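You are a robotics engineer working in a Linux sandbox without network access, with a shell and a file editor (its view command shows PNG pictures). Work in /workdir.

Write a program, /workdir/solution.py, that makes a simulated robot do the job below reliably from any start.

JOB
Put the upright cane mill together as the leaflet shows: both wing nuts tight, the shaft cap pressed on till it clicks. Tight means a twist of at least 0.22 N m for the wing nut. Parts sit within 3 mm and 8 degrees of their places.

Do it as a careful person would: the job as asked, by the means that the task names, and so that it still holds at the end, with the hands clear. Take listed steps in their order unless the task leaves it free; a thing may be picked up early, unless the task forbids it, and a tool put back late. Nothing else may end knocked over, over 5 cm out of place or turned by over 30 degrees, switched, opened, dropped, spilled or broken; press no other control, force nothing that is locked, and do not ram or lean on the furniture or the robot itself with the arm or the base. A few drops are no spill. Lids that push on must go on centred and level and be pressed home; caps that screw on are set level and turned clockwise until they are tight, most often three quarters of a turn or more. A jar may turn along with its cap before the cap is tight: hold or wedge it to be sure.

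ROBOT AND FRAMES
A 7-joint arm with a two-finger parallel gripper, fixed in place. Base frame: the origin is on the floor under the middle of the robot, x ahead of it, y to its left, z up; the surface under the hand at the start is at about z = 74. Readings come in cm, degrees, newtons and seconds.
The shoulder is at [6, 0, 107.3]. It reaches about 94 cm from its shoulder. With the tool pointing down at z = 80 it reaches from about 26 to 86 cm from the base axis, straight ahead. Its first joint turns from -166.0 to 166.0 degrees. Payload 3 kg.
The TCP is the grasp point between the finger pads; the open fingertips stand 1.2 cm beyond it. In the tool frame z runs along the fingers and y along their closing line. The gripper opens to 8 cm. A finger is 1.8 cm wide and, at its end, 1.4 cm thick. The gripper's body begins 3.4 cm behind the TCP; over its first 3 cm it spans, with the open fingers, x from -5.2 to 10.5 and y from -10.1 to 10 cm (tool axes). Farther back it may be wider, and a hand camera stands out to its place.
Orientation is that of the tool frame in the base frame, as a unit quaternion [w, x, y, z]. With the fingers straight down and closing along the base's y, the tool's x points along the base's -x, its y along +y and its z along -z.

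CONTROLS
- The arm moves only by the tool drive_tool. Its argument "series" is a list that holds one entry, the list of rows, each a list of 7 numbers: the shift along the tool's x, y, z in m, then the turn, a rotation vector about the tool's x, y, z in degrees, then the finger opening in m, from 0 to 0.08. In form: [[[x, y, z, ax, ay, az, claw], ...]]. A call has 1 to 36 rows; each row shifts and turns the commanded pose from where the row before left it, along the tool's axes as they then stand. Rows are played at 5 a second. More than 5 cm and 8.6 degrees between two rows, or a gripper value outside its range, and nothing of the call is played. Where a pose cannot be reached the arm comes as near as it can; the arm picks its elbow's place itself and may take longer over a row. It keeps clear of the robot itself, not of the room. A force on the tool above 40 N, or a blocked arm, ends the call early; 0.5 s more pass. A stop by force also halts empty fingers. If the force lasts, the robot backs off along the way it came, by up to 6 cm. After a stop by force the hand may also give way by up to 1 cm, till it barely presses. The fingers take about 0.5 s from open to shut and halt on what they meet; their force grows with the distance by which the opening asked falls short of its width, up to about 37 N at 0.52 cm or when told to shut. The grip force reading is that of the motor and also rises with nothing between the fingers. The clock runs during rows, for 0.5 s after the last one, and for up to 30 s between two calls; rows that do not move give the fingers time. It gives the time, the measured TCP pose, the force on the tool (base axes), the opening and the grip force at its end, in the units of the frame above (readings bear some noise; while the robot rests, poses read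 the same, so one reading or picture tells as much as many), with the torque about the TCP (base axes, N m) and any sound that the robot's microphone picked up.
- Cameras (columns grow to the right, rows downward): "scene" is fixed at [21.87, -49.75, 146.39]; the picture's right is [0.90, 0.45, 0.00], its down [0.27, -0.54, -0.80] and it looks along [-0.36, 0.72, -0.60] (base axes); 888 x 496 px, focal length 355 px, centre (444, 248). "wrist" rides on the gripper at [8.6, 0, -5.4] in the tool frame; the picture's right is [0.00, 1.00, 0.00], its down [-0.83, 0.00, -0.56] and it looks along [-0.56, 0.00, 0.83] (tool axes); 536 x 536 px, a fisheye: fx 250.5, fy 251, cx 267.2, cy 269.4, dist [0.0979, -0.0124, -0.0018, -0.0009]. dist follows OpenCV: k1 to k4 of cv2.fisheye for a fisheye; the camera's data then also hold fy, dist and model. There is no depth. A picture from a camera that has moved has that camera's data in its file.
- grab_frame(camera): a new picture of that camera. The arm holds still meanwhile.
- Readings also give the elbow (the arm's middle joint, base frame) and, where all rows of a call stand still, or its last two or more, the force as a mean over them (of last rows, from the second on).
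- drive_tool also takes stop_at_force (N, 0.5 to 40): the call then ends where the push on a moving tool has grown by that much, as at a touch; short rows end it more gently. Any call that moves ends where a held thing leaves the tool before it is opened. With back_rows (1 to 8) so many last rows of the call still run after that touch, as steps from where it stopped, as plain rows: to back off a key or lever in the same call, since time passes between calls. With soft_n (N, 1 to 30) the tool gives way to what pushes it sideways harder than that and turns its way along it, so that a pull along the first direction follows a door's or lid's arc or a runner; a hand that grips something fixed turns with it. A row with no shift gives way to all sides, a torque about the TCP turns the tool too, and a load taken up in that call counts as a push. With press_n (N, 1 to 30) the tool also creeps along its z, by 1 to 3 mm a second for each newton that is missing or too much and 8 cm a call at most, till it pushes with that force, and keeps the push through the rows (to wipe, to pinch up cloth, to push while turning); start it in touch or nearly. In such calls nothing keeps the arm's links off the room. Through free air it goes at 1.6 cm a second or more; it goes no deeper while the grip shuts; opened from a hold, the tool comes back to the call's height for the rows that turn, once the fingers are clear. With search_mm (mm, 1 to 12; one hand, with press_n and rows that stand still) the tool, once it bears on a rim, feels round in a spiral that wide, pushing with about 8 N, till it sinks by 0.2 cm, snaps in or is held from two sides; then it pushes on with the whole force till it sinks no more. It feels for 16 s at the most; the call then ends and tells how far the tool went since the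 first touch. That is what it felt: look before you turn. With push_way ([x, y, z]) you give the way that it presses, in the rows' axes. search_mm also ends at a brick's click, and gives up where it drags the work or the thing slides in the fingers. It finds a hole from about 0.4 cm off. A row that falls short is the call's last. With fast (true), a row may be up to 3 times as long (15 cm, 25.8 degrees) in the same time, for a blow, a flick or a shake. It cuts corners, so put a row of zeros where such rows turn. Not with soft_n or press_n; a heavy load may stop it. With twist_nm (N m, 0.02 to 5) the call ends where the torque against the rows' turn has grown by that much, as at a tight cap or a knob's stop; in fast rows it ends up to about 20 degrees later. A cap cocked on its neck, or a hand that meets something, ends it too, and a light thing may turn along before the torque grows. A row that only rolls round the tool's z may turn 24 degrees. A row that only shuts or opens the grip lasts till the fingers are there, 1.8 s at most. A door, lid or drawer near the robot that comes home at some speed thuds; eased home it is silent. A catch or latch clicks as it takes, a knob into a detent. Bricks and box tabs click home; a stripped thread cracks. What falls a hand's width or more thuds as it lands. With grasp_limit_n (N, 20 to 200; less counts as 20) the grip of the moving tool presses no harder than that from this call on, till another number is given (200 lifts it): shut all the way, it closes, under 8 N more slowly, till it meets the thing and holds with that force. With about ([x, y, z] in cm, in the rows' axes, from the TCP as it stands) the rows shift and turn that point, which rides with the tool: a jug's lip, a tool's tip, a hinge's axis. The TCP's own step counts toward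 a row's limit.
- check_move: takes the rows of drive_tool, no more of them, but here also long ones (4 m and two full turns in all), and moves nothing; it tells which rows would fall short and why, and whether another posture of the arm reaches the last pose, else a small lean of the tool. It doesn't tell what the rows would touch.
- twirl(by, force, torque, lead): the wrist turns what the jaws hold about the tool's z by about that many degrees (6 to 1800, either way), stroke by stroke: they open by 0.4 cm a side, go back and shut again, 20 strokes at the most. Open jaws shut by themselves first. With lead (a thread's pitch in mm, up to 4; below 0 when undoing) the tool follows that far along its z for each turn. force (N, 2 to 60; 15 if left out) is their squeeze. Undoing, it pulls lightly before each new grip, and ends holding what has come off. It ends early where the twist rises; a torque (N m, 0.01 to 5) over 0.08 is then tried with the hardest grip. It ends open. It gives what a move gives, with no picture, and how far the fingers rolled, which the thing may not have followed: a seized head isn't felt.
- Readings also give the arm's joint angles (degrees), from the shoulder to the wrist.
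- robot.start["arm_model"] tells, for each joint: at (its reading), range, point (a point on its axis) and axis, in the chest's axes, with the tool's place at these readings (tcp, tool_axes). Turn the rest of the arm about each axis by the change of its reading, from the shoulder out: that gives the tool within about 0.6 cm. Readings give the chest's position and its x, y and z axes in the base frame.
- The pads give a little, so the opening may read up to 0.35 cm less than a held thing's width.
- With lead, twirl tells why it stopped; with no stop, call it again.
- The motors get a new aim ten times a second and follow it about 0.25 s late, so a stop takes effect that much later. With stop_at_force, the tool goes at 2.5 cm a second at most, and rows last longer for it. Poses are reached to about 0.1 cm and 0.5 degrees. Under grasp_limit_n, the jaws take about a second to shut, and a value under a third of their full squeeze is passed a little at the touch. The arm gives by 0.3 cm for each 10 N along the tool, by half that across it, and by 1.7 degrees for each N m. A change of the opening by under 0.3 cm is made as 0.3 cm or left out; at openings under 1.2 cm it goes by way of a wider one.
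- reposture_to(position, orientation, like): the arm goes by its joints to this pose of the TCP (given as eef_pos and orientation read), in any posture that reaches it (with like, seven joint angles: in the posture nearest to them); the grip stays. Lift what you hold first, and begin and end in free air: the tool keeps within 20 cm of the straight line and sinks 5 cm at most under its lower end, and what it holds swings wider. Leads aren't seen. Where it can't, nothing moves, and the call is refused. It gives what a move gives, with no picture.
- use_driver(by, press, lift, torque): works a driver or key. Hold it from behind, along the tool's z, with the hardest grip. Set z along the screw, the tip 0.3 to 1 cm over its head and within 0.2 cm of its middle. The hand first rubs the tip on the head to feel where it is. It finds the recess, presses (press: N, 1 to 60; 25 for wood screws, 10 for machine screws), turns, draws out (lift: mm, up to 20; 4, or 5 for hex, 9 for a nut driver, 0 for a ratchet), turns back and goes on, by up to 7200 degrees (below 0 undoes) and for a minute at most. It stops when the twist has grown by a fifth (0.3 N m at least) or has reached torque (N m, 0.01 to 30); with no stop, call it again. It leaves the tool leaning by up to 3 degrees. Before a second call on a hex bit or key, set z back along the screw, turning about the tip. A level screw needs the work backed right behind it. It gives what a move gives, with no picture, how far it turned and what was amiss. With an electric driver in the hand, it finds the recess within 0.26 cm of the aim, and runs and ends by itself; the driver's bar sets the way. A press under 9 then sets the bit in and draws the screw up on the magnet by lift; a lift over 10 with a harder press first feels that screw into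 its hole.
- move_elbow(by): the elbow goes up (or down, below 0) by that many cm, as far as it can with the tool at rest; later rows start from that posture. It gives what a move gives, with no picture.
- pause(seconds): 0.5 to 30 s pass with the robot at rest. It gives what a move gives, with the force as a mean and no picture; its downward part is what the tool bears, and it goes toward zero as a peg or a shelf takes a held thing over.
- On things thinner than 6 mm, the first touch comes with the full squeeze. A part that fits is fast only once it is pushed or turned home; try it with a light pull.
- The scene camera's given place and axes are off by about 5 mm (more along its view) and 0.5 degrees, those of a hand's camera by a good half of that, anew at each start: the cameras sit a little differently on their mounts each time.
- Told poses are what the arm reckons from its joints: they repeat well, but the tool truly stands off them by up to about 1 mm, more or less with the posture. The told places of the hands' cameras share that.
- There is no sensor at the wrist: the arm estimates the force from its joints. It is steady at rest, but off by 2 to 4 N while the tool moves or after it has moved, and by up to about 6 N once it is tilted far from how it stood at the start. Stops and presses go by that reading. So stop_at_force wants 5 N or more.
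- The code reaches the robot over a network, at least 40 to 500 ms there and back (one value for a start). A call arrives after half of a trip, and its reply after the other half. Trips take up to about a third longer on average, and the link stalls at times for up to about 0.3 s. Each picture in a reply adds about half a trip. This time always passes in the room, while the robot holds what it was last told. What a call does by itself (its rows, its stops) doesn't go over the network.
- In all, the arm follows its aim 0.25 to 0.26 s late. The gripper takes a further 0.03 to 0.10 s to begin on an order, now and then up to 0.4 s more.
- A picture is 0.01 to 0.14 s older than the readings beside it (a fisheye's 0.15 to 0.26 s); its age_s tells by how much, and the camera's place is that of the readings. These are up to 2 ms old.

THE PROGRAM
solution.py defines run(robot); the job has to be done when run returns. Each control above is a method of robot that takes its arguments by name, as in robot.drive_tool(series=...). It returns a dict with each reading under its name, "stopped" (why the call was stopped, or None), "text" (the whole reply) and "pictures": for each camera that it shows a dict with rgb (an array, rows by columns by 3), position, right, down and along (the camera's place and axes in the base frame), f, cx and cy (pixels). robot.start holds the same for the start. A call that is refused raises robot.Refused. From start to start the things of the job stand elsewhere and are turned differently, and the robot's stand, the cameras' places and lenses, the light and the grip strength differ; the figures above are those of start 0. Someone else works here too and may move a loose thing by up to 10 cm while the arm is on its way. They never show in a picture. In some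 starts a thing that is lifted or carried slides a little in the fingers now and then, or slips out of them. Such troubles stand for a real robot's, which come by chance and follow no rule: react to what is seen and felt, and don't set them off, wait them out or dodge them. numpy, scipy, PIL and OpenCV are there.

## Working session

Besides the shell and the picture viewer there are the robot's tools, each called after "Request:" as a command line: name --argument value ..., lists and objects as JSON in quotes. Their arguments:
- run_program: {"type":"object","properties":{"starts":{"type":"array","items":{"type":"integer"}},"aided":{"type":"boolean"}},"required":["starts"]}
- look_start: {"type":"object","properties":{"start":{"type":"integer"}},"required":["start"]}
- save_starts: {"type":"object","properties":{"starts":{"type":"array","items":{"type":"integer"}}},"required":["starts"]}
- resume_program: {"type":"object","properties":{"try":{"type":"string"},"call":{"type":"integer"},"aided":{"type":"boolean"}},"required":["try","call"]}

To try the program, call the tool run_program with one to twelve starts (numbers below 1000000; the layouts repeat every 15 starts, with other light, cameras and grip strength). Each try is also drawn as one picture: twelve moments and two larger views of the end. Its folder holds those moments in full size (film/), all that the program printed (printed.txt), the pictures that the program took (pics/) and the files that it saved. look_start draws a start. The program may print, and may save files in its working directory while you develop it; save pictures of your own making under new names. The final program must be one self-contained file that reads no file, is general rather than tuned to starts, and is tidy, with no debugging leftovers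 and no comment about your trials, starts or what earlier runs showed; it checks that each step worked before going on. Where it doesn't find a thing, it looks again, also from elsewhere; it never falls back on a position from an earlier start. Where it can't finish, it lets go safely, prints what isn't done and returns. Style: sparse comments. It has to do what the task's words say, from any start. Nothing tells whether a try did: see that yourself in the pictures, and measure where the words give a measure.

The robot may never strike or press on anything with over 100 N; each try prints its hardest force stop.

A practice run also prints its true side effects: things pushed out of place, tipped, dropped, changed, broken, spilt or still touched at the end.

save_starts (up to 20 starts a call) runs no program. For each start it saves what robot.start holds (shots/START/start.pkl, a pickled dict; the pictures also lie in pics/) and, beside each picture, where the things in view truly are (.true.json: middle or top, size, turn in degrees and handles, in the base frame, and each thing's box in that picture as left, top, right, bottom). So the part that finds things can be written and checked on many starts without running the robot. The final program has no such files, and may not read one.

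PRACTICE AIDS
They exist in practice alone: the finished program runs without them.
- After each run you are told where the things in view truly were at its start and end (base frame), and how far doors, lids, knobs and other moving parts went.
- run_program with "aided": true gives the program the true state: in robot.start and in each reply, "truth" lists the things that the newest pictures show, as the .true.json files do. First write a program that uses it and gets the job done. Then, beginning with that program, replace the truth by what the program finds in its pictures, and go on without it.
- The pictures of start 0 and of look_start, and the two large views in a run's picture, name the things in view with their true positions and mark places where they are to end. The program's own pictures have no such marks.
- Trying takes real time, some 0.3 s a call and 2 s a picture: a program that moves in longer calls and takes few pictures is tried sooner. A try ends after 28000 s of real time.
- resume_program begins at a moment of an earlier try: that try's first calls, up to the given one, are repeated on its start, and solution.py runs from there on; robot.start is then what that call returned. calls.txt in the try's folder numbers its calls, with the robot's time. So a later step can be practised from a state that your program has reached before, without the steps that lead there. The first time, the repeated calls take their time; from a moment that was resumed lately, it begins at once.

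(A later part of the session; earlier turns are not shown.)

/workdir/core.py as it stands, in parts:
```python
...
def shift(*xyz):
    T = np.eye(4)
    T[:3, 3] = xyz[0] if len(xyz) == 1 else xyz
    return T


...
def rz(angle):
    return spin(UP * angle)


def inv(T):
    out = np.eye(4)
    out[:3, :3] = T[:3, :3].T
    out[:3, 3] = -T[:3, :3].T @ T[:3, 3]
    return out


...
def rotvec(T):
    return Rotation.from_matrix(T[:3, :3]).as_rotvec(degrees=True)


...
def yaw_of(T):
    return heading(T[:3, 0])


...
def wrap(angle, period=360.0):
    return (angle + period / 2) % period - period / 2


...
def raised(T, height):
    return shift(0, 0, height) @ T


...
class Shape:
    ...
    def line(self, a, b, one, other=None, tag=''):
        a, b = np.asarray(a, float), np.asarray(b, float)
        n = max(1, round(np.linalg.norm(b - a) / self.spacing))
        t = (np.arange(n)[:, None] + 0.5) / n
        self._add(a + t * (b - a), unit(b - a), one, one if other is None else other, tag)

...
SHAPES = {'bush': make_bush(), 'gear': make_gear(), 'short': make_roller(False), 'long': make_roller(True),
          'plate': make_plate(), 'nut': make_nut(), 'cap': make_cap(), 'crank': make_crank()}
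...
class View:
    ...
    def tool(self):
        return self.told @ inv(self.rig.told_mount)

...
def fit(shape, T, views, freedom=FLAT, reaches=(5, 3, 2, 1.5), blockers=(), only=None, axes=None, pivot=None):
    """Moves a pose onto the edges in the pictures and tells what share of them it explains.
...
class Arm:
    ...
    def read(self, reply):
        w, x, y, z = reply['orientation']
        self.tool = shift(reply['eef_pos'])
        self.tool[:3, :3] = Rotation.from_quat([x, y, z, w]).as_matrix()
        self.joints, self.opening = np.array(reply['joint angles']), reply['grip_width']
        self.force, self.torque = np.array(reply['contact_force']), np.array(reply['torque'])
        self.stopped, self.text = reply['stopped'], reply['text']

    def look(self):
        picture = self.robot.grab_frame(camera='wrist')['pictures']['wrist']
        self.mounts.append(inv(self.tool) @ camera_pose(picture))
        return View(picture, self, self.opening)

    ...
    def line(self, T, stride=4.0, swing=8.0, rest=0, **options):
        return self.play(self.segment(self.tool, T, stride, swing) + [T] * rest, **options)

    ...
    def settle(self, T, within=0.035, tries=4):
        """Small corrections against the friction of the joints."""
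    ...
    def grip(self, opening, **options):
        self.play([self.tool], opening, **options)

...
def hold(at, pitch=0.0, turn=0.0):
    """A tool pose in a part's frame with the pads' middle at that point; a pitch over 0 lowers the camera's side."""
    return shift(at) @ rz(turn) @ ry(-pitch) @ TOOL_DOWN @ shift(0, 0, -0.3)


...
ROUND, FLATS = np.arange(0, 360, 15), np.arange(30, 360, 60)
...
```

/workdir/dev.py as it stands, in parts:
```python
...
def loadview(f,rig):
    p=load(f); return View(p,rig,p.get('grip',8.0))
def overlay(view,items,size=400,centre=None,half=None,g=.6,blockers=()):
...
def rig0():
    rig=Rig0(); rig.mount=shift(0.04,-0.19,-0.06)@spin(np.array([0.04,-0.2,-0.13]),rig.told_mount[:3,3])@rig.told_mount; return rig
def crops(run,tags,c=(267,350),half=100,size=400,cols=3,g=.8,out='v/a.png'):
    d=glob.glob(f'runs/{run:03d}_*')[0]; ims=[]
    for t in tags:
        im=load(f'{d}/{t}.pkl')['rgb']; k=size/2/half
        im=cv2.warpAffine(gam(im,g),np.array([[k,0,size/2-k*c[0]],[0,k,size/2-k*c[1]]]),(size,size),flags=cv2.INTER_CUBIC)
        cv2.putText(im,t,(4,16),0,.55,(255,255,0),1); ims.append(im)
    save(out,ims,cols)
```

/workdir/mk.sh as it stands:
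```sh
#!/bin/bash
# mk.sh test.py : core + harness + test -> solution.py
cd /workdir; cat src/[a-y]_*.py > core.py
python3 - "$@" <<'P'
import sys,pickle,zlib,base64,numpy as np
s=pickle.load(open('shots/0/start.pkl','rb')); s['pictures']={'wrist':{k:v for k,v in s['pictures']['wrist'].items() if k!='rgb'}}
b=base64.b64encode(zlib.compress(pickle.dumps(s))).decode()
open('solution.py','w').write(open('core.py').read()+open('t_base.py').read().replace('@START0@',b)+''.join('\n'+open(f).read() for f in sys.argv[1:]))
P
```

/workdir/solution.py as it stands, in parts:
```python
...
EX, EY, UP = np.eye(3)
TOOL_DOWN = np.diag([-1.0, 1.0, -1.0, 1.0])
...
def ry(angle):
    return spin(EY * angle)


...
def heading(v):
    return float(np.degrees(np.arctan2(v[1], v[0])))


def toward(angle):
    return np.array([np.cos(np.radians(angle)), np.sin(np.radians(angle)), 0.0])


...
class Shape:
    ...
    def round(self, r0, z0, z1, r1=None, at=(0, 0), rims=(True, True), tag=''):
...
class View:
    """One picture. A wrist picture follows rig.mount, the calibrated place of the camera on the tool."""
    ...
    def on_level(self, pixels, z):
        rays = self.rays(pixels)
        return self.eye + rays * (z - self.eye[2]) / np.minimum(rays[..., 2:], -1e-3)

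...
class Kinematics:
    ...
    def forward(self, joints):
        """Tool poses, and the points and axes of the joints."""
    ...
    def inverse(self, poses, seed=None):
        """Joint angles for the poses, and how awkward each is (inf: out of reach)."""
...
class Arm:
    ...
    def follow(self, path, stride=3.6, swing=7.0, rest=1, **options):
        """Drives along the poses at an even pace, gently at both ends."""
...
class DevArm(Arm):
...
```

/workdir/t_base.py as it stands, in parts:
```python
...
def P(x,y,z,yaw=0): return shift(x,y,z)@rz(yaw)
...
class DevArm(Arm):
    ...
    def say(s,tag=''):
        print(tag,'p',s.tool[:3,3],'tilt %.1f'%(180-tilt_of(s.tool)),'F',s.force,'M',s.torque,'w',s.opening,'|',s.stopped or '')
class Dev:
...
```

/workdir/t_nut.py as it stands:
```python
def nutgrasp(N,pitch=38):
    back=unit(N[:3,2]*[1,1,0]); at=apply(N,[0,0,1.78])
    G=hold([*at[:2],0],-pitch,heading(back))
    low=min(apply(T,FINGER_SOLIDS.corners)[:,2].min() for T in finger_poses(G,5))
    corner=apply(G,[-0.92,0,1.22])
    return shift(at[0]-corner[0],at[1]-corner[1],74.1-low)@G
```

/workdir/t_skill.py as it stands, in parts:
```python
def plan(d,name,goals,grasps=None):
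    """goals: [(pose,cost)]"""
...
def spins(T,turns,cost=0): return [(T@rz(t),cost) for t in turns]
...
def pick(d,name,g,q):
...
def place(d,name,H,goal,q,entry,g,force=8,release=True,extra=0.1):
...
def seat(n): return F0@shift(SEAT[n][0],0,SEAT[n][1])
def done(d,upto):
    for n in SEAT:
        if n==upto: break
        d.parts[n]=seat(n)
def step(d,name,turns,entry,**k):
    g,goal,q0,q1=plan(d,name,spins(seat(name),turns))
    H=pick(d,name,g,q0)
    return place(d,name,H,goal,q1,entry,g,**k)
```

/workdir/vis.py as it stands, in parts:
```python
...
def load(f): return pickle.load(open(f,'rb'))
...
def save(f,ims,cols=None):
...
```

```bash
cd /workdir && cat > t7.py <<'E'
def run(robot):
    d=Dev(robot); done(d,'nut0'); a=d.arm
    N=P(49.1,45.53,90.95,-105.8); S=SHAPES['nut']
    T=min([N@hold([0,0,2.1],0,t) for t in (90,270)],key=lambda T:np.linalg.norm(rotvec(inv(a.tool)@T)))
    a.line(raised(T,1),2); a.settle(raised(T,1)); a.line(T,1); a.say('at')
    def rows(R,**k):
        r=robot.drive_tool(series=[R],**k); a.read(r); return r
    def snd(): return a.text[a.text.find('sound'):][:80].replace('\n',' ') if 'sound' in a.text else ''
    y0=yaw_of(a.tool)
    def rep(k,r): print(k,r['t'],'w',a.opening,'z %.2f turned %.1f'%(a.tool[2,3],-wrap(yaw_of(a.tool)-y0+90)+90),a.force,a.torque,(a.stopped or '')[:30], snd())
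    for k in range(18):
        if k<7:
            r=rows([[0,0,0,0,0,0,0]]+[[0,0,0,0,0,22.5,0]]*8+[[0,0,0,0,0,0,0]]+[[0,0,0,0,0,0,0.056]]+[[0,0,0,0,0,-22.5,0.056]]*8+[[0,0,0.000625,0,0,0,0.056]]); rep(k,r)
        else:
            r=rows([[0,0,0,0,0,0,0]]+[[0,0,0,0,0,22.5,0]]*8,twist_nm=0.5); rep(k,r)
            if a.stopped: break
            r=rows([[0,0,0,0,0,0,0.056]]+[[0,0,0,0,0,-22.5,0.056]]*8+[[0,0,0.000625,0,0,0,0.056]])
        if k in (3,6): a.look(f'k{k}')
    a.look('w0')
    for k in range(14):
        r=rows([[0,0,0,0,0,2,0]]+[[0,0,0,0,0,0,0]]*1); rep(k,r)
    a.look('w1')
E
./mk.sh t_skill.py t_nut.py t7.py
```

```text
(no output)
```

Request:
resume_program --try "runs/015_start0" --call 293

```text
start 0: the program ran to its end; ended at 521 s after 42 calls; force stops 0; side effects: yd wing2 is still touched; picture: runs/019_start0/film.png
truly, at the start (base frame, cm): bronze bush middle [50.0, 19.4, 75.1], turned 155.0 degrees; bronze bush middle [54.4, 37.8, 75.1], turned -163.0 degrees; bronze bush middle [47.4, 36.8, 75.1], turned 148.0 degrees; bronze bush middle [63.4, 36.5, 75.1], turned -157.0 degrees; bronze bush middle [39.3, 23.9, 75.1], turned 60.0 degrees; bronze bush middle [61.7, 48.5, 75.1], turned -165.0 degrees; short roller middle [8.0, 56.7, 80.5], turned -68.0 degrees; black gear middle [79.6, 32.8, 75.1], turned 66.0 degrees; long drive roller middle [6.5, 85.0, 82.6], turned -46.0 degrees; black gear middle [53.7, 26.0, 75.1], turned -114.0 degrees; short roller middle [31.1, 82.5, 80.5], turned -112.0 degrees; black gear middle [69.0, 23.0, 75.1], turned 20.0 degrees; green bridge plate middle [35.0, 37.8, 74.7], turned -46.0 degrees; red crank middle [10.2, 66.2, 81.4], turned -45.0 degrees; wing nut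 middle [46.5, 64.8, 74.7], turned -139.0 degrees; wing nut middle [58.9, 18.0, 74.7], turned -138.0 degrees
truly, at the end (base frame, cm): bronze bush middle [41.0, 53.8, 89.9], turned -6.0 degrees; bronze bush middle [37.4, 57.3, 89.9], turned 165.0 degrees; bronze bush middle [44.6, 50.1, 89.9], turned 134.0 degrees; short roller middle [37.4, 57.3, 84.9], turned -100.0 degrees; black gear middle [44.6, 50.2, 87.5], turned -161.0 degrees; long drive roller middle [41.0, 53.8, 87.0], turned 75.0 degrees; black gear middle [41.0, 53.8, 87.5], turned -44.0 degrees; short roller middle [44.6, 50.1, 84.9], turned -40.0 degrees; black gear middle [37.4, 57.3, 87.5], turned 19.0 degrees; green bridge plate middle [41.0, 53.7, 89.5], turned 135.0 degrees; red crank middle [10.2, 66.2, 81.4], turned -45.0 degrees; wing nut middle [49.2, 45.6, 91.4], turned -106.0 degrees; black shaft cap middle [66.9, 7.7, 75.0], turned 174.0 degrees; leaflet middle [63.6, 74.3, 87.3], turned -42.0 degrees
at p [49.1  45.45 93.33] tilt 0.4 F [-1.6 -0.5 -2.3] M [-0.12 -0.3   0.  ] w 5.64 | 
0 444.2 w 5.54 z 93.32 turned 0.0 [ 0.5  1.  -0.8] [-0.14 -0.06  0.12]  
1 449.2 w 5.54 z 93.28 turned -0.1 [ 0.   0.  -1.5] [-0.1   0.08  0.03]  
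2 454.2 w 5.54 z 93.22 turned -0.1 [-0.5 -0.2 -0.3] [-0.14 -0.02  0.01]  
3 459.0 w 5.54 z 93.19 turned -0.1 [-1.5 -1.1 -1.8] [-0.02 -0.09  0.15]  
4 464.3 w 5.54 z 93.07 turned -0.1 [ 0.8 -0.1 -0.9] [0.   0.   0.14]  
5 469.2 w 5.54 z 93.05 turned -0.1 [-1.3  1.4 -1.3] [-0.39 -0.16  0.17]  
6 474.3 w 5.64 z 92.94 turned -0.2 [0.4 0.5 0. ] [-0.19 -0.03  0.17]  
7 477.0 w 4.25 z 92.92 turned 180.6 [-1.6  4.9 -1.6] [-0.38 -0.01  0.09]  
8 482.9 w 4.25 z 92.83 turned 180.6 [-0.9  3.3 -3. ] [-0.45 -0.15  0.13]  
9 489.6 w 4.25 z 92.79 turned 180.5 [-2.3  2.3 -1.6] [-0.33 -0.22  0.06]  
10 495.0 w 4.25 z 92.73 turned 180.6 [-2.   4.6 -1.3] [-0.71 -0.25  0.09]  
11 500.9 w 4.25 z 92.68 turned 180.5 [ 2.2  4.2 -0.4] [-0.35 -0.14  0.24]  
12 506.1 w 0.71 z 92.66 turned 72.2 [-0.7  0.2 -1.4] [ 0.01 -0.14 -0.1 ] stopped in row 5: the held thi 
0 507.3 w 0.71 z 92.66 turned 73.6 [-0.1 -0.1 -1.7] [ 0.04 -0.08  0.38]  
1 508.3 w 0.71 z 92.66 turned 75.3 [ 0.7  0.2 -1.7] [-0.06 -0.14  0.46]  
2 509.3 w 0.71 z 92.66 turned 77.4 [ 0.1 -0.1 -1.3] [-0.04 -0.15  0.52]  
3 510.4 w 0.71 z 92.66 turned 79.6 [-0.2 -0.3 -0.4] [-0.09 -0.02  0.41]  
4 511.4 w 0.71 z 92.66 turned 81.3 [-0.6  0.  -1. ] [-0.09 -0.28  0.15]  
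5 512.4 w 0.71 z 92.66 turned 83.5 [ 0.   0.3 -1.4] [-0.1  -0.27  0.3 ]  
6 513.4 w 0.71 z 92.66 turned 85.3 [ 0.   0.7 -0.7] [-0.17  0.04  0.2 ]  
7 514.4 w 0.71 z 92.66 turned 87.5 [-0.5  0.1 -0.9] [-0.2  -0.04  0.3 ]  
8 515.4 w 0.71 z 92.66 turned 89.7 [-1.5 -0.4 -1. ] [-0.3  -0.1   0.31]  
9 516.4 w 0.71 z 92.67 turned 91.6 [-1.7 -0.2 -1.7] [-0.2  -0.31  0.06]  
10 517.4 w 0.71 z 92.67 turned 93.7 [-1.3  0.9 -1.8] [-0.32 -0.19  0.29]  
11 518.4 w 0.71 z 92.67 turned 95.7 [ 0.2  1.8 -1. ] [-0.12 -0.08  0.26]  
12 519.4 w 0.71 z 92.67 turned 98.0 [-0.3  0.3 -1.1] [-0.16 -0.14  0.22]  
13 520.4 w 0.71 z 92.67 turned 99.6 [-0.3 -0.3 -1.1] [-0.3  -0.03  0.25]
```

```bash
cat /workdir/runs/019*/printed.txt | cut -c1-220 | head -14
```

```text
at p [49.1  45.45 93.33] tilt 0.4 F [-1.6 -0.5 -2.3] M [-0.12 -0.3   0.  ] w 5.64 | 
0 444.2 w 5.54 z 93.32 turned 0.0 [ 0.5  1.  -0.8] [-0.14 -0.06  0.12]  
1 449.2 w 5.54 z 93.28 turned -0.1 [ 0.   0.  -1.5] [-0.1   0.08  0.03]  
2 454.2 w 5.54 z 93.22 turned -0.1 [-0.5 -0.2 -0.3] [-0.14 -0.02  0.01]  
3 459.0 w 5.54 z 93.19 turned -0.1 [-1.5 -1.1 -1.8] [-0.02 -0.09  0.15]  
4 464.3 w 5.54 z 93.07 turned -0.1 [ 0.8 -0.1 -0.9] [0.   0.   0.14]  
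5 469.2 w 5.54 z 93.05 turned -0.1 [-1.3  1.4 -1.3] [-0.39 -0.16  0.17]  
6 474.3 w 5.64 z 92.94 turned -0.2 [0.4 0.5 0. ] [-0.19 -0.03  0.17]  
7 477.0 w 4.25 z 92.92 turned 180.6 [-1.6  4.9 -1.6] [-0.38 -0.01  0.09]  
8 482.9 w 4.25 z 92.83 turned 180.6 [-0.9  3.3 -3. ] [-0.45 -0.15  0.13]  
9 489.6 w 4.25 z 92.79 turned 180.5 [-2.3  2.3 -1.6] [-0.33 -0.22  0.06]  
10 495.0 w 4.25 z 92.73 turned 180.6 [-2.   4.6 -1.3] [-0.71 -0.25  0.09]  
11 500.9 w 4.25 z 92.68 turned 180.5 [ 2.2  4.2 -0.4] [-0.35 -0.14  0.24]  
12 506.1 w 0.71 z 92.66 turned 72.2 [-0.7  0.2 -1.4] [ 0.01 -0.14 -0.1 ] stopped in row 5: the held thi 
```

```bash
cd /workdir && sed -n 312,322p runs/019_start0/calls.txt; python3 -c "
from dev import *
crops(19,['k3','k6','w0','w1'],c=(267,350),half=80,g=.7,cols=4,size=300)"
```

```text
312 486.1 s drive_tool
313 489.6 s drive_tool
314 492.4 s drive_tool
315 495.0 s drive_tool
316 497.9 s drive_tool
317 500.9 s drive_tool
318 504.1 s drive_tool
319 506.1 s drive_tool
320 506.2 s grab_frame
321 507.3 s drive_tool
322 508.3 s drive_tool
```

View /workdir/v/a.png

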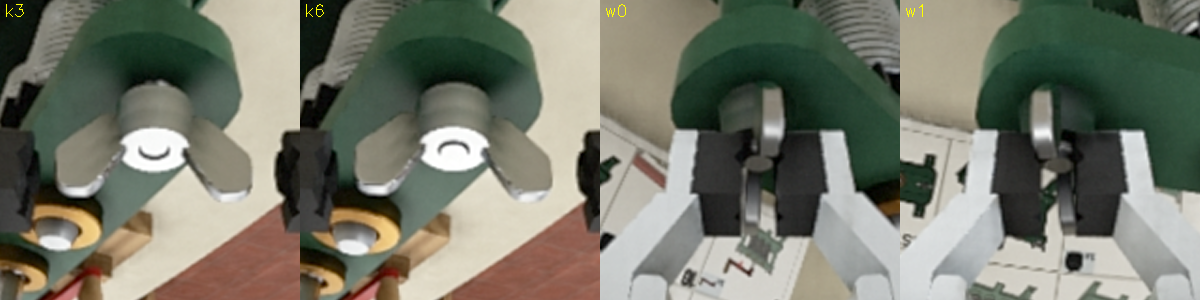

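```bash
cd /workdir && cat > t7.py <<'E'
def run(robot):
    d=Dev(robot); a=d.arm
    def rows(R,**k):
        r=robot.drive_tool(series=[R],**k); a.read(r); return r
    def snd(): return a.text[a.text.find('sound'):][:80].replace('\n',' ') if 'sound' in a.text else ''
    y0=yaw_of(a.tool); S=SHAPES['nut']; N=P(49.1,45.53,90.2,-105.8)
    def rep(k,r): print(k,'w',a.opening,'turned %.1f'%(-wrap(yaw_of(a.tool)-y0+90)+90),a.force,a.torque[2],r['finger_force'],(a.stopped or '')[:30], snd(),end=' ')
    v=a.look('a'); N,sh=fit(S,N,[v],(0.2,0.2,0.3,0,0,1)); print(N[:3,3],yaw_of(N),sh)
    rows([[0,0,0,0,0,20,0.056]]*5+[[0,0,0,0,0,0,0.022]]+[[0,0,0,0,0,10,0.022]]*2)
    for k in range(22):
        r=rows([[0,0,0,0,0,3,0.022]]); rep(120+3*k+3,r)
        if k%2: v=a.look(f'b{k}'); N,sh=fit(S,N,[v],(0.1,0.1,0.1,0,0,1),reaches=(6,4,2,1.5)); print('nut %.1f %.2f'%(yaw_of(N),sh))
        else: print()
E
./mk.sh t7.py
```

```text
(no output)
```

Request:
resume_program --try "runs/019_start0" --call 318

```text
start 0: the program ran to its end; ended at 529 s after 35 calls; force stops 0; side effects: yd wing2 is still touched; picture: runs/020_start0/film.png
truly, at the start (base frame, cm): bronze bush middle [50.0, 19.4, 75.1], turned 155.0 degrees; bronze bush middle [54.4, 37.8, 75.1], turned -163.0 degrees; bronze bush middle [47.4, 36.8, 75.1], turned 148.0 degrees; bronze bush middle [63.4, 36.5, 75.1], turned -157.0 degrees; bronze bush middle [39.3, 23.9, 75.1], turned 60.0 degrees; bronze bush middle [61.7, 48.5, 75.1], turned -165.0 degrees; short roller middle [8.0, 56.7, 80.5], turned -68.0 degrees; black gear middle [79.6, 32.8, 75.1], turned 66.0 degrees; long drive roller middle [6.5, 85.0, 82.6], turned -46.0 degrees; black gear middle [53.7, 26.0,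 75.1], turned -114.0 degrees; short roller middle [31.1, 82.5, 80.5], turned -112.0 degrees; black gear middle [69.0, 23.0, 75.1], turned 20.0 degrees; green bridge plate middle [35.0, 37.8, 74.7], turned -46.0 degrees; red crank middle [10.2, 66.2, 81.4], turned -45.0 degrees; wing nut middle [46.5, 64.8, 74.7], turned -139.0 degrees; wing nut middle [58.9, 18.0, 74.7], turned -138.0 degrees
truly, at the end (base frame, cm): bronze bush middle [41.0, 53.8, 89.9], turned -6.0 degrees; bronze bush middle [37.4, 57.3, 89.9], turned 165.0 degrees; bronze bush middle [44.6, 50.1, 89.9], turned 134.0 degrees; short roller middle [37.4, 57.3, 84.9], turned -100.0 degrees; black gear middle [44.6, 50.2, 87.5], turned -161.0 degrees; long drive roller middle [41.0, 53.8, 87.0], turned 75.0 degrees; black gear middle [41.0, 53.8, 87.5], turned -44.0 degrees; short roller middle [44.6, 50.1, 84.9], turned -40.0 degrees; black gear middle [37.4, 57.3, 87.5], turned 19.0 degrees; green bridge plate middle [41.0, 53.7, 89.5], turned 135.0 degrees; red crank middle [10.2, 66.2, 81.4], turned -45.0 degrees; wing nut middle [49.2, 45.6, 91.4], turned -157.0 degrees; black shaft cap middle [66.9, 7.7, 75.0], turned 174.0 degrees; leaflet middle [63.6, 74.3, 87.3], turned -42.0 degrees
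[49.1  45.56 90.26] -113.04590871524657 0.5001030061548642
123 w 2.24 turned 123.5 [ 0.9  0.3 -1.4] 0.16 0.1   
126 w 2.24 turned 126.3 [ 0.  -1.4 -0.9] 0.07 0.1   nut -113.1 0.40
129 w 2.24 turned 129.3 [-1.1 -0.7 -0.8] 0.06 0.0   
132 w 2.24 turned 132.6 [-2.6 -0.7 -0.3] 0.05 0.0   nut -114.1 0.43
135 w 2.24 turned 135.2 [-1.3 -0.5 -1. ] -0.01 0.1   
138 w 2.24 turned 138.1 [-0.8 -0.9 -1.3] 0.09 0.0   nut -114.0 0.46
141 w 2.24 turned 141.2 [-1.  -0.4 -0.6] 0.05 0.0   
144 w 2.24 turned 144.2 [-0.7  0.3 -0.9] 0.25 0.0   nut -114.0 0.30
147 w 2.24 turned 147.3 [-1.1  0.2 -1.5] 0.01 0.1   
150 w 2.24 turned 150.1 [-2.1  0.1 -0.9] 0.16 0.1   nut -112.7 0.26
153 w 2.24 turned 153.3 [-2.7  0.5 -0.6] 0.03 0.8   
156 w 2.18 turned 154.7 [-2.1 -0.7 -0.2] 0.35 0.1 stopped in row 1: the held thi  nut -121.5 0.25
159 w 2.18 turned 157.7 [-1.5  0.2 -0.1] 0.1 0.1   
162 w 2.18 turned 160.7 [-1.9  0.1 -0.8] 0.13 0.2   nut -121.2 0.27
165 w 2.18 turned 163.2 [-1.2 -0.4 -0.4] 0.18 0.5   
168 w 2.18 turned 166.4 [-1.2  0.2  0. ] 0.16 0.3   nut -129.1 0.25
171 w 2.21 turned 169.5 [-0.2  1.1  0.6] 0.22 2.1   
174 w 2.24 turned 171.9 [-2.6  1.5  0.4] 0.29 0.8   nut -134.3 0.26
177 w 2.24 turned 175.4 [-0.6  2.1  0.1] 0.2 0.5   
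180 w 1.97 turned 177.2 [-2.1  2.8 -0.9] 0.81 26.3   nut -135.1 0.26
183 w 1.94 turned 179.8 [-1.7  2.3 -1.1] 1.07 25.8   
186 w 1.97 turned 182.7 [-0.7  4.1 -3.9] 1.25 26.2   nut -143.1 0.26
```

```bash
cd /workdir && python3 - <<'E'
from dev import *
rig=rig0(); S=SHAPES['nut']; ims=[]
for t in ['a']+[f'b{k}' for k in range(1,22,2)]:
    v=loadview(f'runs/020_start0/{t}.pkl',rig)
    res=[fit(S,shift(49.1,45.55,90.22)@rz(y),[v],(0.1,0.1,0.1,0,0,1),reaches=(4,2,1.5)) for y in range(-170,-95,6)]
    N,sh=max(res,key=lambda r:r[1]); print(t,'tool %.1f nut %.1f %.2f'%(yaw_of(v.tool),yaw_of(N),sh),N[:3,3])
    ims.append(overlay(v,[(S,N)],300,centre=(267,350),half=70))
save('v/a.png',ims,4)
E
```

```text
a tool -15.6 nut -113.3 0.50 [49.087 45.56  90.243]
b1 tool -141.8 nut -113.1 0.40 [49.097 45.546 90.223]
b3 tool -148.0 nut -114.1 0.42 [49.094 45.574 90.237]
b5 tool -153.7 nut -114.0 0.45 [49.085 45.568 90.22 ]
b7 tool -159.7 nut -125.8 0.43 [49.095 45.564 90.227]
b9 tool -165.7 nut -125.7 0.48 [49.107 45.554 90.233]
b11 tool -170.5 nut -135.2 0.44 [49.112 45.52  90.231]
b13 tool -176.3 nut -134.8 0.45 [49.099 45.558 90.223]
b15 tool 178.0 nut -141.8 0.45 [49.106 45.567 90.23 ]
b17 tool 172.2 nut -149.2 0.41 [49.105 45.506 90.236]
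b19 tool 167.2 nut -148.4 0.43 [49.109 45.581 90.223]
b21 tool 161.7 nut -156.3 0.44 [49.119 45.558 90.239]
```

View /workdir/v/a.png

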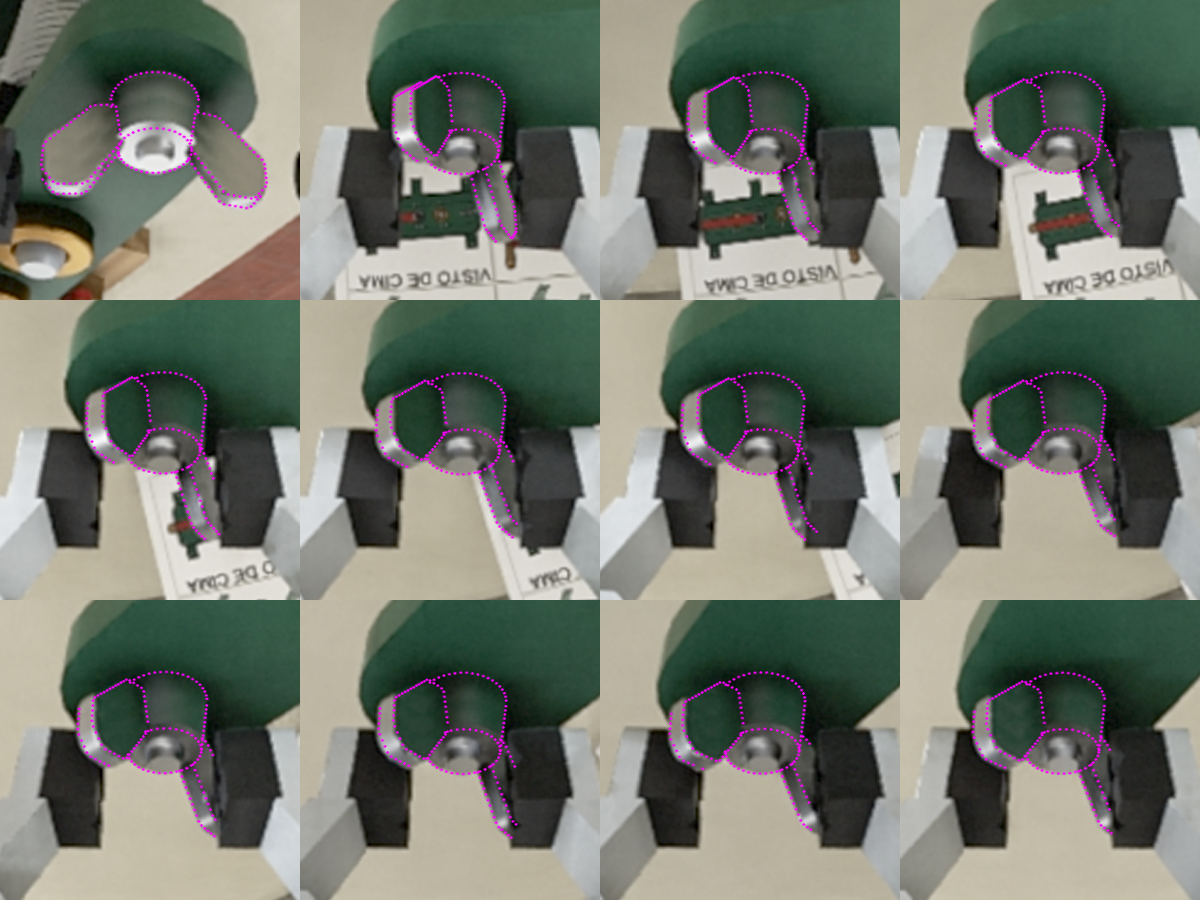

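```bash
cd /workdir && cat > t7.py <<'E'
def run(robot):
    d=Dev(robot); a=d.arm
    def rows(R,**k):
        r=robot.drive_tool(series=[R],**k); a.read(r); return r
    known=('t:','eef','orient','contact','mean','torque','grip_w','finger','joint','elbow','chest')
    def snd(): return [l[:70] for l in a.text.split('\n') if not l.startswith(known)]
    y0=yaw_of(a.tool); S=SHAPES['nut']; N=P(49.1,45.55,90.22,-105.8)
    def rep(k,r): print(k,'w',a.opening,'turned %.1f'%(-wrap(yaw_of(a.tool)-y0+90)+90),a.force,a.torque[2],r['finger_force'],snd() or '',end=' ')
    def nut(tag):
        v=a.look(tag); res=[fit(S,shift(49.1,45.55,90.22)@rz(y),[v],(0.1,0.1,0.1,0,0,1),reaches=(4,2,1.5)) for y in range(-220,-95,10)]
        N,sh=max(res,key=lambda r:r[1]); print('nut %.1f %.2f'%(yaw_of(N),sh))
    rows([[0,0,0,0,0,19,0.056]]*5+[[0,0,(a.tool[2,3]-92.0)/100,0,0,0,0.056]]+[[0,0,0,0,0,0,0]])
    for k in range(24):
        r=rows([[0,0,0,0,0,3,0]]*2); rep(95+6*k+6,r)
        if k%3==2: nut(f'b{k}')
        else: print()
E
./mk.sh t7.py
```

```text
(no output)
```

Request:
resume_program --try "runs/019_start0" --call 318

```text
start 0: the program ran to its end; ended at 533 s after 33 calls; force stops 0; side effects: yd wing2 is still touched; picture: runs/021_start0/film.png
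truly, at the start (base frame, cm): bronze bush middle [50.0, 19.4, 75.1], turned 155.0 degrees; bronze bush middle [54.4, 37.8, 75.1], turned -163.0 degrees; bronze bush middle [47.4, 36.8, 75.1], turned 148.0 degrees; bronze bush middle [63.4, 36.5, 75.1], turned -157.0 degrees; bronze bush middle [39.3, 23.9, 75.1], turned 60.0 degrees; bronze bush middle [61.7, 48.5, 75.1], turned -165.0 degrees; short roller middle [8.0, 56.7, 80.5], turned -68.0 degrees; black gear middle [79.6, 32.8, 75.1], turned 66.0 degrees; long drive roller middle [6.5, 85.0, 82.6], turned -46.0 degrees; black gear middle [53.7, 26.0, 75.1], turned -114.0 degrees; short roller middle [31.1, 82.5, 80.5], turned -112.0 degrees; black gear middle [69.0, 23.0, 75.1], turned 20.0 degrees; green bridge plate middle [35.0, 37.8, 74.7], turned -46.0 degrees; red crank middle [10.2, 66.2, 81.4], turned -45.0 degrees; wing nut middle [46.5, 64.8, 74.7], turned -139.0 degrees; wing nut middle [58.9, 18.0, 74.7], turned -138.0 degrees
truly, at the end (base frame, cm): bronze bush middle [41.0, 53.8, 89.9], turned -6.0 degrees; bronze bush middle [37.4, 57.3, 89.9], turned 165.0 degrees; bronze bush middle [44.6, 50.1, 89.9], turned 134.0 degrees; short roller middle [37.4, 57.3, 84.9], turned -100.0 degrees; black gear middle [44.6, 50.2, 87.5], turned -161.0 degrees; long drive roller middle [41.0, 53.8, 87.0], turned 75.0 degrees; black gear middle [41.0, 53.8, 87.5], turned -44.0 degrees; short roller middle [44.6, 50.1, 84.9], turned -40.0 degrees; black gear middle [37.4, 57.3, 87.5], turned 19.0 degrees; green bridge plate middle [41.0, 53.7, 89.5], turned 135.0 degrees; red crank middle [10.2, 66.2, 81.4], turned -45.0 degrees; wing nut middle [46.5, 64.8, 74.7], turned -139.0 degrees; wing nut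 middle [49.2, 45.6, 91.4], turned 159.0 degrees; black shaft cap middle [66.9, 7.7, 75.0], turned 174.0 degrees; leaflet middle [63.6, 74.3, 87.3], turned -42.0 degrees
101 w 1.6 turned 101.0 [ 0.8 -0.6 -0.2] 0.33 36.9  
107 w 1.56 turned 107.0 [-1.1 -1.   2.1] 0.18 37.7  
113 w 1.53 turned 113.3 [-1.2 -1.3  2.4] 0.01 36.9  nut -115.8 0.46
119 w 1.5 turned 119.3 [-2.9 -0.5  1.4] -0.06 36.8  
125 w 1.5 turned 125.1 [-1.4  1.   0.9] 0.28 36.5  
131 w 1.5 turned 130.9 [-1.6  1.   4. ] 0.25 37.1  nut -122.1 0.42
137 w 1.5 turned 136.6 [-1.   0.8  2.8] 0.41 37.2  
143 w 1.53 turned 142.8 [-2.6  0.6  2.6] 0.46 36.5  
149 w 1.53 turned 148.6 [-0.1  1.2  2.3] 0.68 37.0  nut -132.7 0.35
155 w 1.56 turned 154.3 [0.1 2.4 3.2] 0.52 37.0  
161 w 1.56 turned 160.0 [-1.7  0.2  3.7] 0.98 36.8  
167 w 1.56 turned 165.7 [-2.9 -0.4  5. ] 0.85 36.6  nut -147.5 0.38
173 w 1.6 turned 171.3 [-0.1  3.1  1.4] 1.08 36.8  
179 w 1.63 turned 177.0 [-3.2  0.3  5.3] 1.3 37.4  
185 w 1.67 turned 183.0 [-0.4  0.3  4.7] 1.38 37.1  nut -162.6 0.39
191 w 1.7 turned 188.5 [-0.8  1.2  1.1] 1.65 36.6  
197 w 1.87 turned 194.5 [-1.7  2.   4.3] 1.78 36.9  
203 w 1.97 turned 200.1 [0.5 2.7 0. ] 1.89 37.1  nut -174.6 0.44
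209 w 2.04 turned 205.8 [0.1 2.7 0.7] 1.99 36.9  
215 w 2.14 turned 211.8 [-1.5  2.1  2. ] 1.99 37.8  
221 w 2.24 turned 217.3 [0.3 1.2 1.6] 2.31 37.3  nut 173.3 0.48
227 w 2.35 turned 223.2 [-0.1  1.3  0.3] 2.25 36.9  
233 w 2.41 turned 228.8 [-0.5  2.3  2.1] 2.73 36.9  
239 w 2.48 turned 234.4 [0.6 2.1 2. ] 2.86 36.9  nut 159.8 0.50
```

```bash
cd /workdir && cat > t8.py <<'E'
def run(robot):
    d=Dev(robot); a=d.arm; done(d,'nut1')
    known=('t:','eef','orient','contact','mean','torque','grip_w','finger','joint','elbow','chest')
    def snd(): return [l[:90] for l in a.text.split('\n') if not l.startswith(known)]
    a.grip(5); a.line(raised(a.tool,6))
    step(d,'crank0',(0,),4.7,force=15)
    g,goal,q0,q1=plan(d,'cap0',spins(seat('cap0'),ROUND))
    H=pick(d,'cap0',g,q0)
    H,goal=place(d,'cap0',H,raised(goal,0.9),q1,0.4,g,release=False,force=10)
    for k in range(12):
        a.line(raised(a.tool,-0.15),0.5); print('%.2f'%((a.tool@H)[2,3]-74),a.force,a.opening,snd())
    a.look('c0'); a.grip(4); a.line(raised(a.tool,3),rest=1); a.look('c1')
E
./mk.sh t_skill.py t8.py; tail -1 runs/021_start0/calls.txt
```

```text
351 533.1 s grab_frame
```

Request:
resume_program --try "runs/021_start0" --call 335

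```text
start 0: the program ran to its end; ended at 595 s after 60 calls; force stops 0; side effects: none; picture: runs/022_start0/film.png
truly, at the start (base frame, cm): bronze bush middle [50.0, 19.4, 75.1], turned 155.0 degrees; bronze bush middle [54.4, 37.8, 75.1], turned -163.0 degrees; bronze bush middle [47.4, 36.8, 75.1], turned 148.0 degrees; bronze bush middle [63.4, 36.5, 75.1], turned -157.0 degrees; bronze bush middle [39.3, 23.9, 75.1], turned 60.0 degrees; bronze bush middle [61.7, 48.5, 75.1], turned -165.0 degrees; short roller middle [8.0, 56.7, 80.5], turned -68.0 degrees; black gear middle [79.6, 32.8, 75.1], turned 66.0 degrees; long drive roller middle [6.5, 85.0, 82.6], turned -46.0 degrees; black gear middle [53.7, 26.0, 75.1], turned -114.0 degrees; short roller middle [31.1, 82.5, 80.5], turned -112.0 degrees; black gear middle [69.0, 23.0, 75.1], turned 20.0 degrees; green bridge plate middle [35.0, 37.8, 74.7], turned -46.0 degrees; red crank middle [10.2, 66.2, 81.4], turned -45.0 degrees; wing nut middle [46.5, 64.8, 74.7], turned -139.0 degrees; wing nut middle [58.9, 18.0, 74.7], turned -138.0 degrees
truly, at the end (base frame, cm): bronze bush middle [41.0, 53.8, 89.9], turned -6.0 degrees; bronze bush middle [37.4, 57.3, 89.9], turned 165.0 degrees; bronze bush middle [44.6, 50.1, 89.9], turned 134.0 degrees; short roller middle [37.4, 57.3, 84.9], turned -100.0 degrees; black gear middle [44.6, 50.1, 87.5], turned -160.0 degrees; long drive roller middle [41.0, 53.8, 87.0], turned 75.0 degrees; black gear middle [41.0, 53.8, 87.5], turned -44.0 degrees; short roller middle [44.6, 50.1, 84.9], turned -40.0 degrees; black gear middle [37.4, 57.3, 87.5], turned 19.0 degrees; green bridge plate middle [41.0, 53.7, 89.5], turned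 135.0 degrees; red crank middle [46.3, 48.4, 95.6], turned -45.0 degrees; wing nut middle [46.5, 64.8, 74.7], turned -139.0 degrees; wing nut middle [49.2, 45.6, 91.4], turned -147.0 degrees; black shaft cap middle [41.0, 53.8, 95.5], turned -126.0 degrees; leaflet middle [63.6, 74.3, 87.3], turned -42.0 degrees; roller block middle [14.9, 70.0, 76.8], turned -45.0 degrees
crank0 cost 0.81 tilt 20 at [6.4  0.   3.45] cam dir in frame -0 room [1.44 1.35] [ 91.  50.  -1.  82. -14.  63. -36.] [ 57.  24.  -1. 104. -23.  57. -66.]
 fit [-0.1   0.03  0.  ] 0.0 0.62 [-0.06  0.02  0.  ] 0.4 0.49
 grip p [ 9.53 66.85 80.02] tilt 19.9 F [-0.5  0.1  0. ] M [-0.1  -0.02  0.09] w 1.7 | 
 up p [ 9.44 66.85 84.02] tilt 20.1 F [-0.2  0.  -2.8] M [-0.01 -0.08  0.1 ] w 1.7 | 
 in hand [-0.11 -0.03 -0.05] [ 0.03 -1.6   0.28] 0.56
 frame [-0.    0.01 -0.01] 0.60
 above p [45.5  49.11 99.59] tilt 21.4 F [-0.9  0.7 -0.3] M [ 0.08 -0.06  0.08] w 1.7 | 
   off [-0.03  0.    5.02]
 down p [45.58 49.13 94.53] tilt 21.5 F [ 0.2 -0.3  0.1] M [0.14 0.14 0.17] w 1.7 | 
   off [ 0.08  0.04 -0.04] 
 open p [45.54 49.09 94.45] tilt 21.9 F [ 0.  -0.5 -0.5] M [-0.07 -0.11  0.28] w 2.48 | 
cap0 cost 0.18 tilt 0 at [0.   0.   1.56] cam dir in frame -15 room [3.38 0.39] [  7.  41.   0. 111.   0.  29. -53.] [ 57.  22.   0. 105.   0.  53. -63.]
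 fit [-0.13 -0.05  0.  ] 0.0 0.58 [-0.13 -0.04  0.  ] 0.0 0.56
 grip p [66.75  7.66 75.63] tilt 0.3 F [-0.5  0.4 -1.3] M [-0.16  0.    0.17] w 2.28 | 
 up p [66.74  7.67 79.59] tilt 0.3 F [-1.2  1.1 -0.9] M [-0.07 -0.1   0.11] w 2.28 | 
 in hand [-0.07  0.01  0.01] [ 0.   -2.31  0.  ] 0.42
 frame [-0.02 -0.02  0.01] 0.63
 above p [40.98 53.67 97.66] tilt 2.5 F [-1.3  0.5 -1.1] M [-0.31 -0.25  0.15] w 2.28 | 
   off [0.02 0.03 0.71]
 down p [40.92 53.64 96.76] tilt 2.5 F [-1.   1.1 -1.7] M [-0.26 -0.04  0.2 ] w 2.28 | 
   off [-0.04  0.   -0.19] 
21.02 [-1.1  0.7 -1.5] 2.28 []
20.87 [-0.6  0.9 -1.4] 2.28 []
20.74 [-0.1  0.8 -1.3] 2.28 []
20.57 [-0.7  1.2 -0.9] 2.28 []
20.56 [-0.9  1.   0.4] 2.28 []
20.52 [0.  1.6 3.5] 2.28 []
20.51 [-1.2  1.   5.3] 2.28 []
20.43 [-1.2  0.7  6.6] 2.24 ['heard: snap']
20.43 [-0.9 -0.5  9.4] 2.24 []
20.43 [-1.3 -1.3 12.7] 2.24 []
20.41 [-1.9 -2.3 15.2] 2.24 []
20.41 [-2.1 -2.7 16.6] 2.24 []
```

```bash
cd /workdir
python3 - <<'E'
import pickle,json,glob,numpy as np
for s in range(15):
    d=pickle.load(open(f'shots/{s}/start.pkl','rb')); th={}
    for f in glob.glob(f'shots/{s}/pics/*.true.json'):
        for t in json.load(open(f))['things']: th[(t['name'],tuple(t['centre']))]=t
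    P=np.array([k[1] for k in th]); az=np.degrees(np.arctan2(P[:,1],P[:,0]-6)); r=np.hypot(P[:,0]-6,P[:,1])
    e=d['eef_pos']; a0=np.degrees(np.arctan2(e[1],e[0]-6))
    print(s,'start az %.0f r %.0f z %.0f'%(a0,np.hypot(e[0]-6,e[1]),e[2]),'n',len(th),'rel az %.0f..%.0f'%(az.min()-a0,az.max()-a0),'r %.0f..%.0f'%(r.min(),r.max()),'j7 %.0f'%d['joint angles'][6],'chest z',d['chest position'][2],sorted(set(k[0] for k in th)-{'bronze bush','black gear','short roller','long drive roller','wing nut','red crank','green bridge plate'}))
E
python3 - <<'E'
import cv2,numpy as np
from vis import save
import pickle
save('v/a.png',[cv2.resize(np.ascontiguousarray(pickle.load(open(f'shots/{s}/start.pkl','rb'))['pictures']['wrist']['rgb'])[:450],(375,315),interpolation=cv2.INTER_AREA) for s in range(15)],4)
E
```

```text
0 start az 36 r 42 z 111 n 16 rel az -17..54 r 41..86 j7 36 chest z 107.29 []
1 start az -9 r 47 z 108 n 16 rel az 11..93 r 42..84 j7 -9 chest z 107.3 []
2 start az -60 r 39 z 112 n 16 rel az -21..59 r 44..85 j7 -59 chest z 107.3 []
3 start az 75 r 52 z 115 n 16 rel az -76..10 r 34..77 j7 75 chest z 107.32 []
4 start az 49 r 44 z 112 n 16 rel az -47..40 r 38..85 j7 49 chest z 107.32 []
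5 start az 64 r 53 z 114 n 16 rel az -43..39 r 37..81 j7 64 chest z 107.29 []
6 start az 22 r 48 z 116 n 16 rel az -16..70 r 40..85 j7 22 chest z 107.3 []
7 start az -42 r 41 z 110 n 16 rel az 6..94 r 32..84 j7 -31 chest z 107.29 []
8 start az 7 r 41 z 107 n 16 rel az -45..43 r 35..78 j7 6 chest z 107.3 []
9 start az -7 r 48 z 112 n 16 rel az -15..53 r 45..86 j7 -6 chest z 107.29 []
10 start az 67 r 50 z 107 n 16 rel az -62..19 r 41..84 j7 67 chest z 107.29 []
11 start az 84 r 42 z 113 n 16 rel az -74..9 r 35..86 j7 80 chest z 107.31 []
12 start az 24 r 48 z 110 n 16 rel az -9..72 r 39..84 j7 24 chest z 107.3 []
13 start az -43 r 40 z 110 n 16 rel az 8..92 r 37..87 j7 -34 chest z 107.3 []
14 start az 4 r 49 z 106 n 16 rel az 4..82 r 38..85 j7 4 chest z 107.3 []
```

View /workdir/v/a.png

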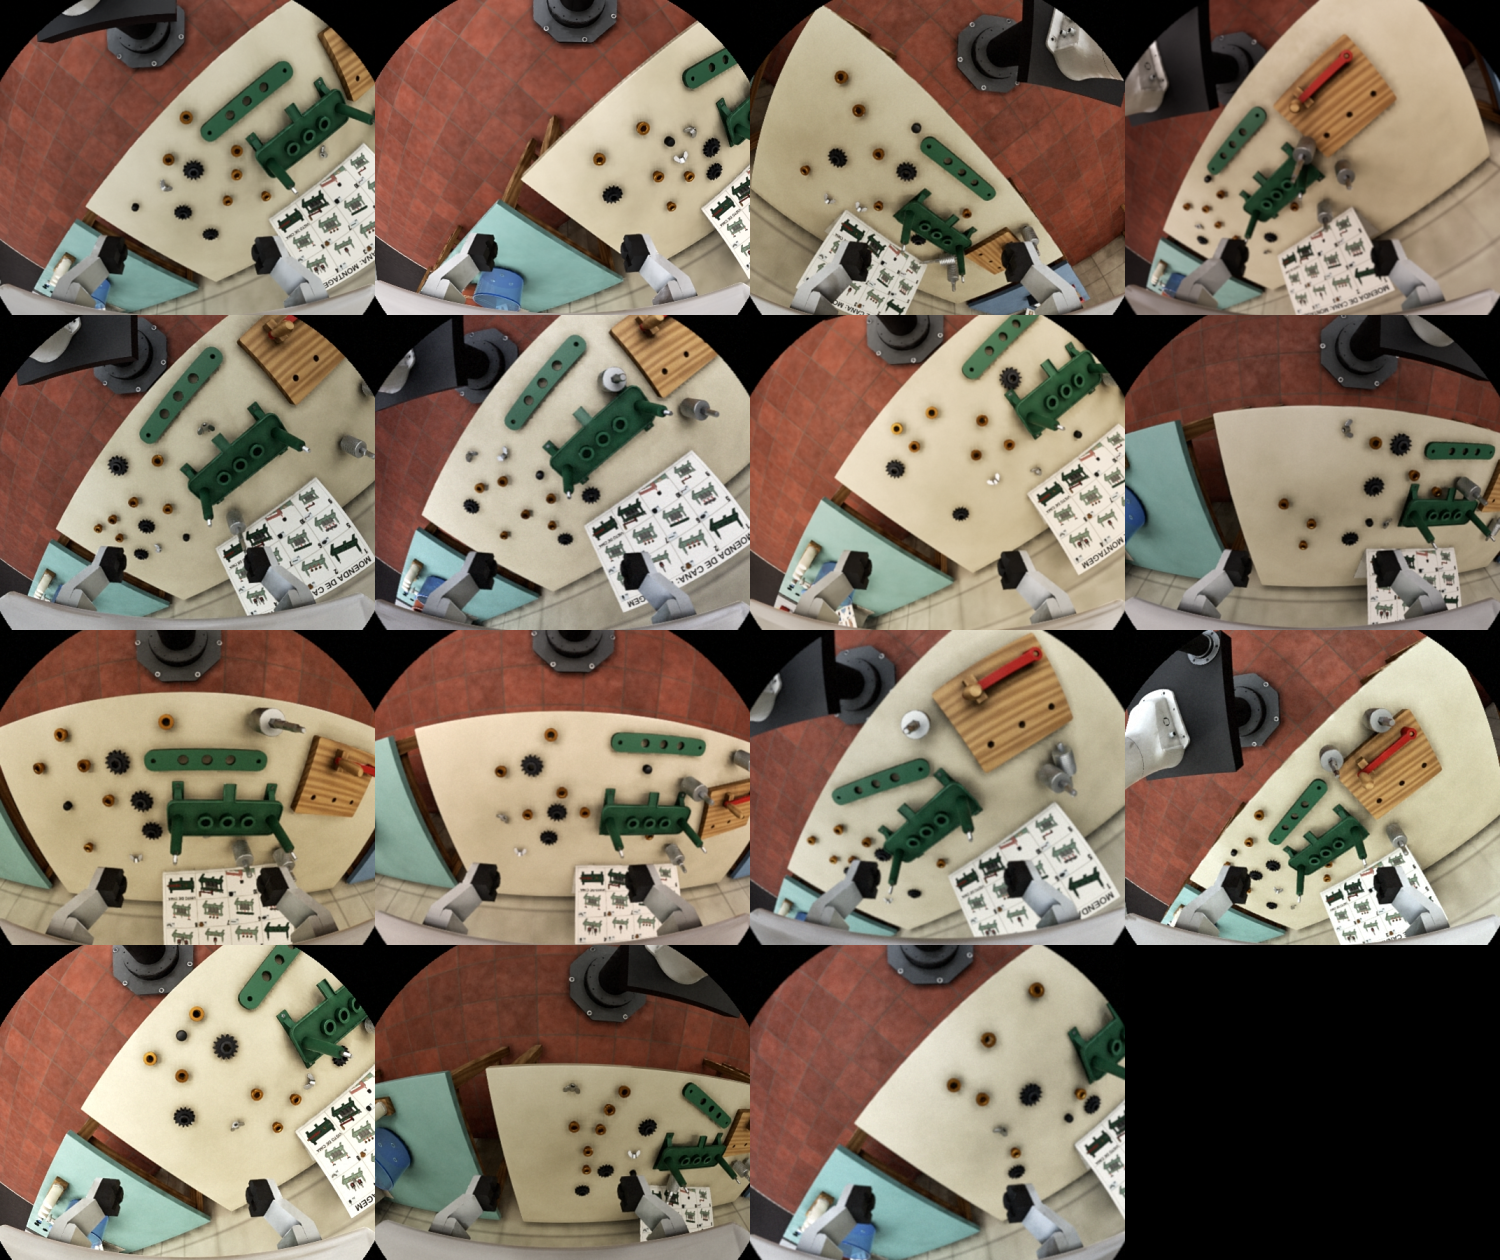

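```bash
cd /workdir && cat > t9.py <<'E'
def green_az(v,sh):
    rgb=cv2.GaussianBlur(v.rgb,(0,0),1).astype(float)+4
    m=(rgb[...,1]>1.4*rgb[...,0])&(rgb[...,1]>1.12*rgb[...,2])&(rgb[...,1]<130)
    m=ndimage.binary_opening(m,iterations=2)
    p=v.on_level(np.argwhere(m)[:,::-1],77)-sh
    p=p[np.hypot(p[:,0],p[:,1])<85]
    return heading(np.median(p,0)),len(p)
def run(robot):
    a=DevArm(robot,robot.start); a.told_mount=a.mount=shift(8.62,0,-5.415)@ry(-34.2)@rz(90)
    sh=a.kin.shoulder*[1,1,0]
    az,n=green_az(View(robot.start['pictures']['wrist'],a),sh)
    offs=[-44,-22,0,22,44]
    if wrap(heading(a.tool[:3,3]-sh)-az)>0: offs=offs[::-1]
    for o in offs:
        T=shift(sh+toward(az+o)*62+UP*108)@rz(az+o)@TOOL_DOWN
        q=a.kin.inverse([T])[0][0]
        a.follow(list(a.kin.forward(np.linspace(a.joints,q,12))[0])+[T]); a.look(f's{o}')
    for k,(turn,r,z,pitch) in enumerate([(90,55,106,0),(-90,55,106,0),(0,50,104,10)]):
        T=shift(sh+toward(az)*r+UP*z)@rz(az+turn)@ry(-pitch)@TOOL_DOWN
        q=a.kin.inverse([T])[0][0]
        a.follow(list(a.kin.forward(np.linspace(a.joints,q,12))[0])+[T]); a.look(f'c{k}')
    print(round(az),n)
E
./mk.sh t9.py; python3 - <<'E'
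from solution import *
for s in range(15):
    st=pickle.load(open(f'shots/{s}/start.pkl','rb')); a=Arm(None,st)
    print(s,green_az(View(st['pictures']['wrist'],a),a.kin.shoulder*[1,1,0]))
E
```

```text
0 (56.89678530853179, 12237)
1 (41.47656535351162, 3929)
2 (-33.85326309889054, 6874)
3 (47.922513015524224, 5417)
4 (54.26040387640012, 13304)
5 (68.70587430197925, 12075)
6 (57.82155788191119, 9574)
7 (13.80279743798783, 6229)
8 (12.848016468845799, 13206)
9 (15.477171620451735, 8218)
10 (51.228258569672434, 11251)
11 (54.72916791997669, 7057)
12 (59.0889820040638, 9907)
13 (16.521860513316856, 4957)
14 (46.409019372118514, 4533)
```

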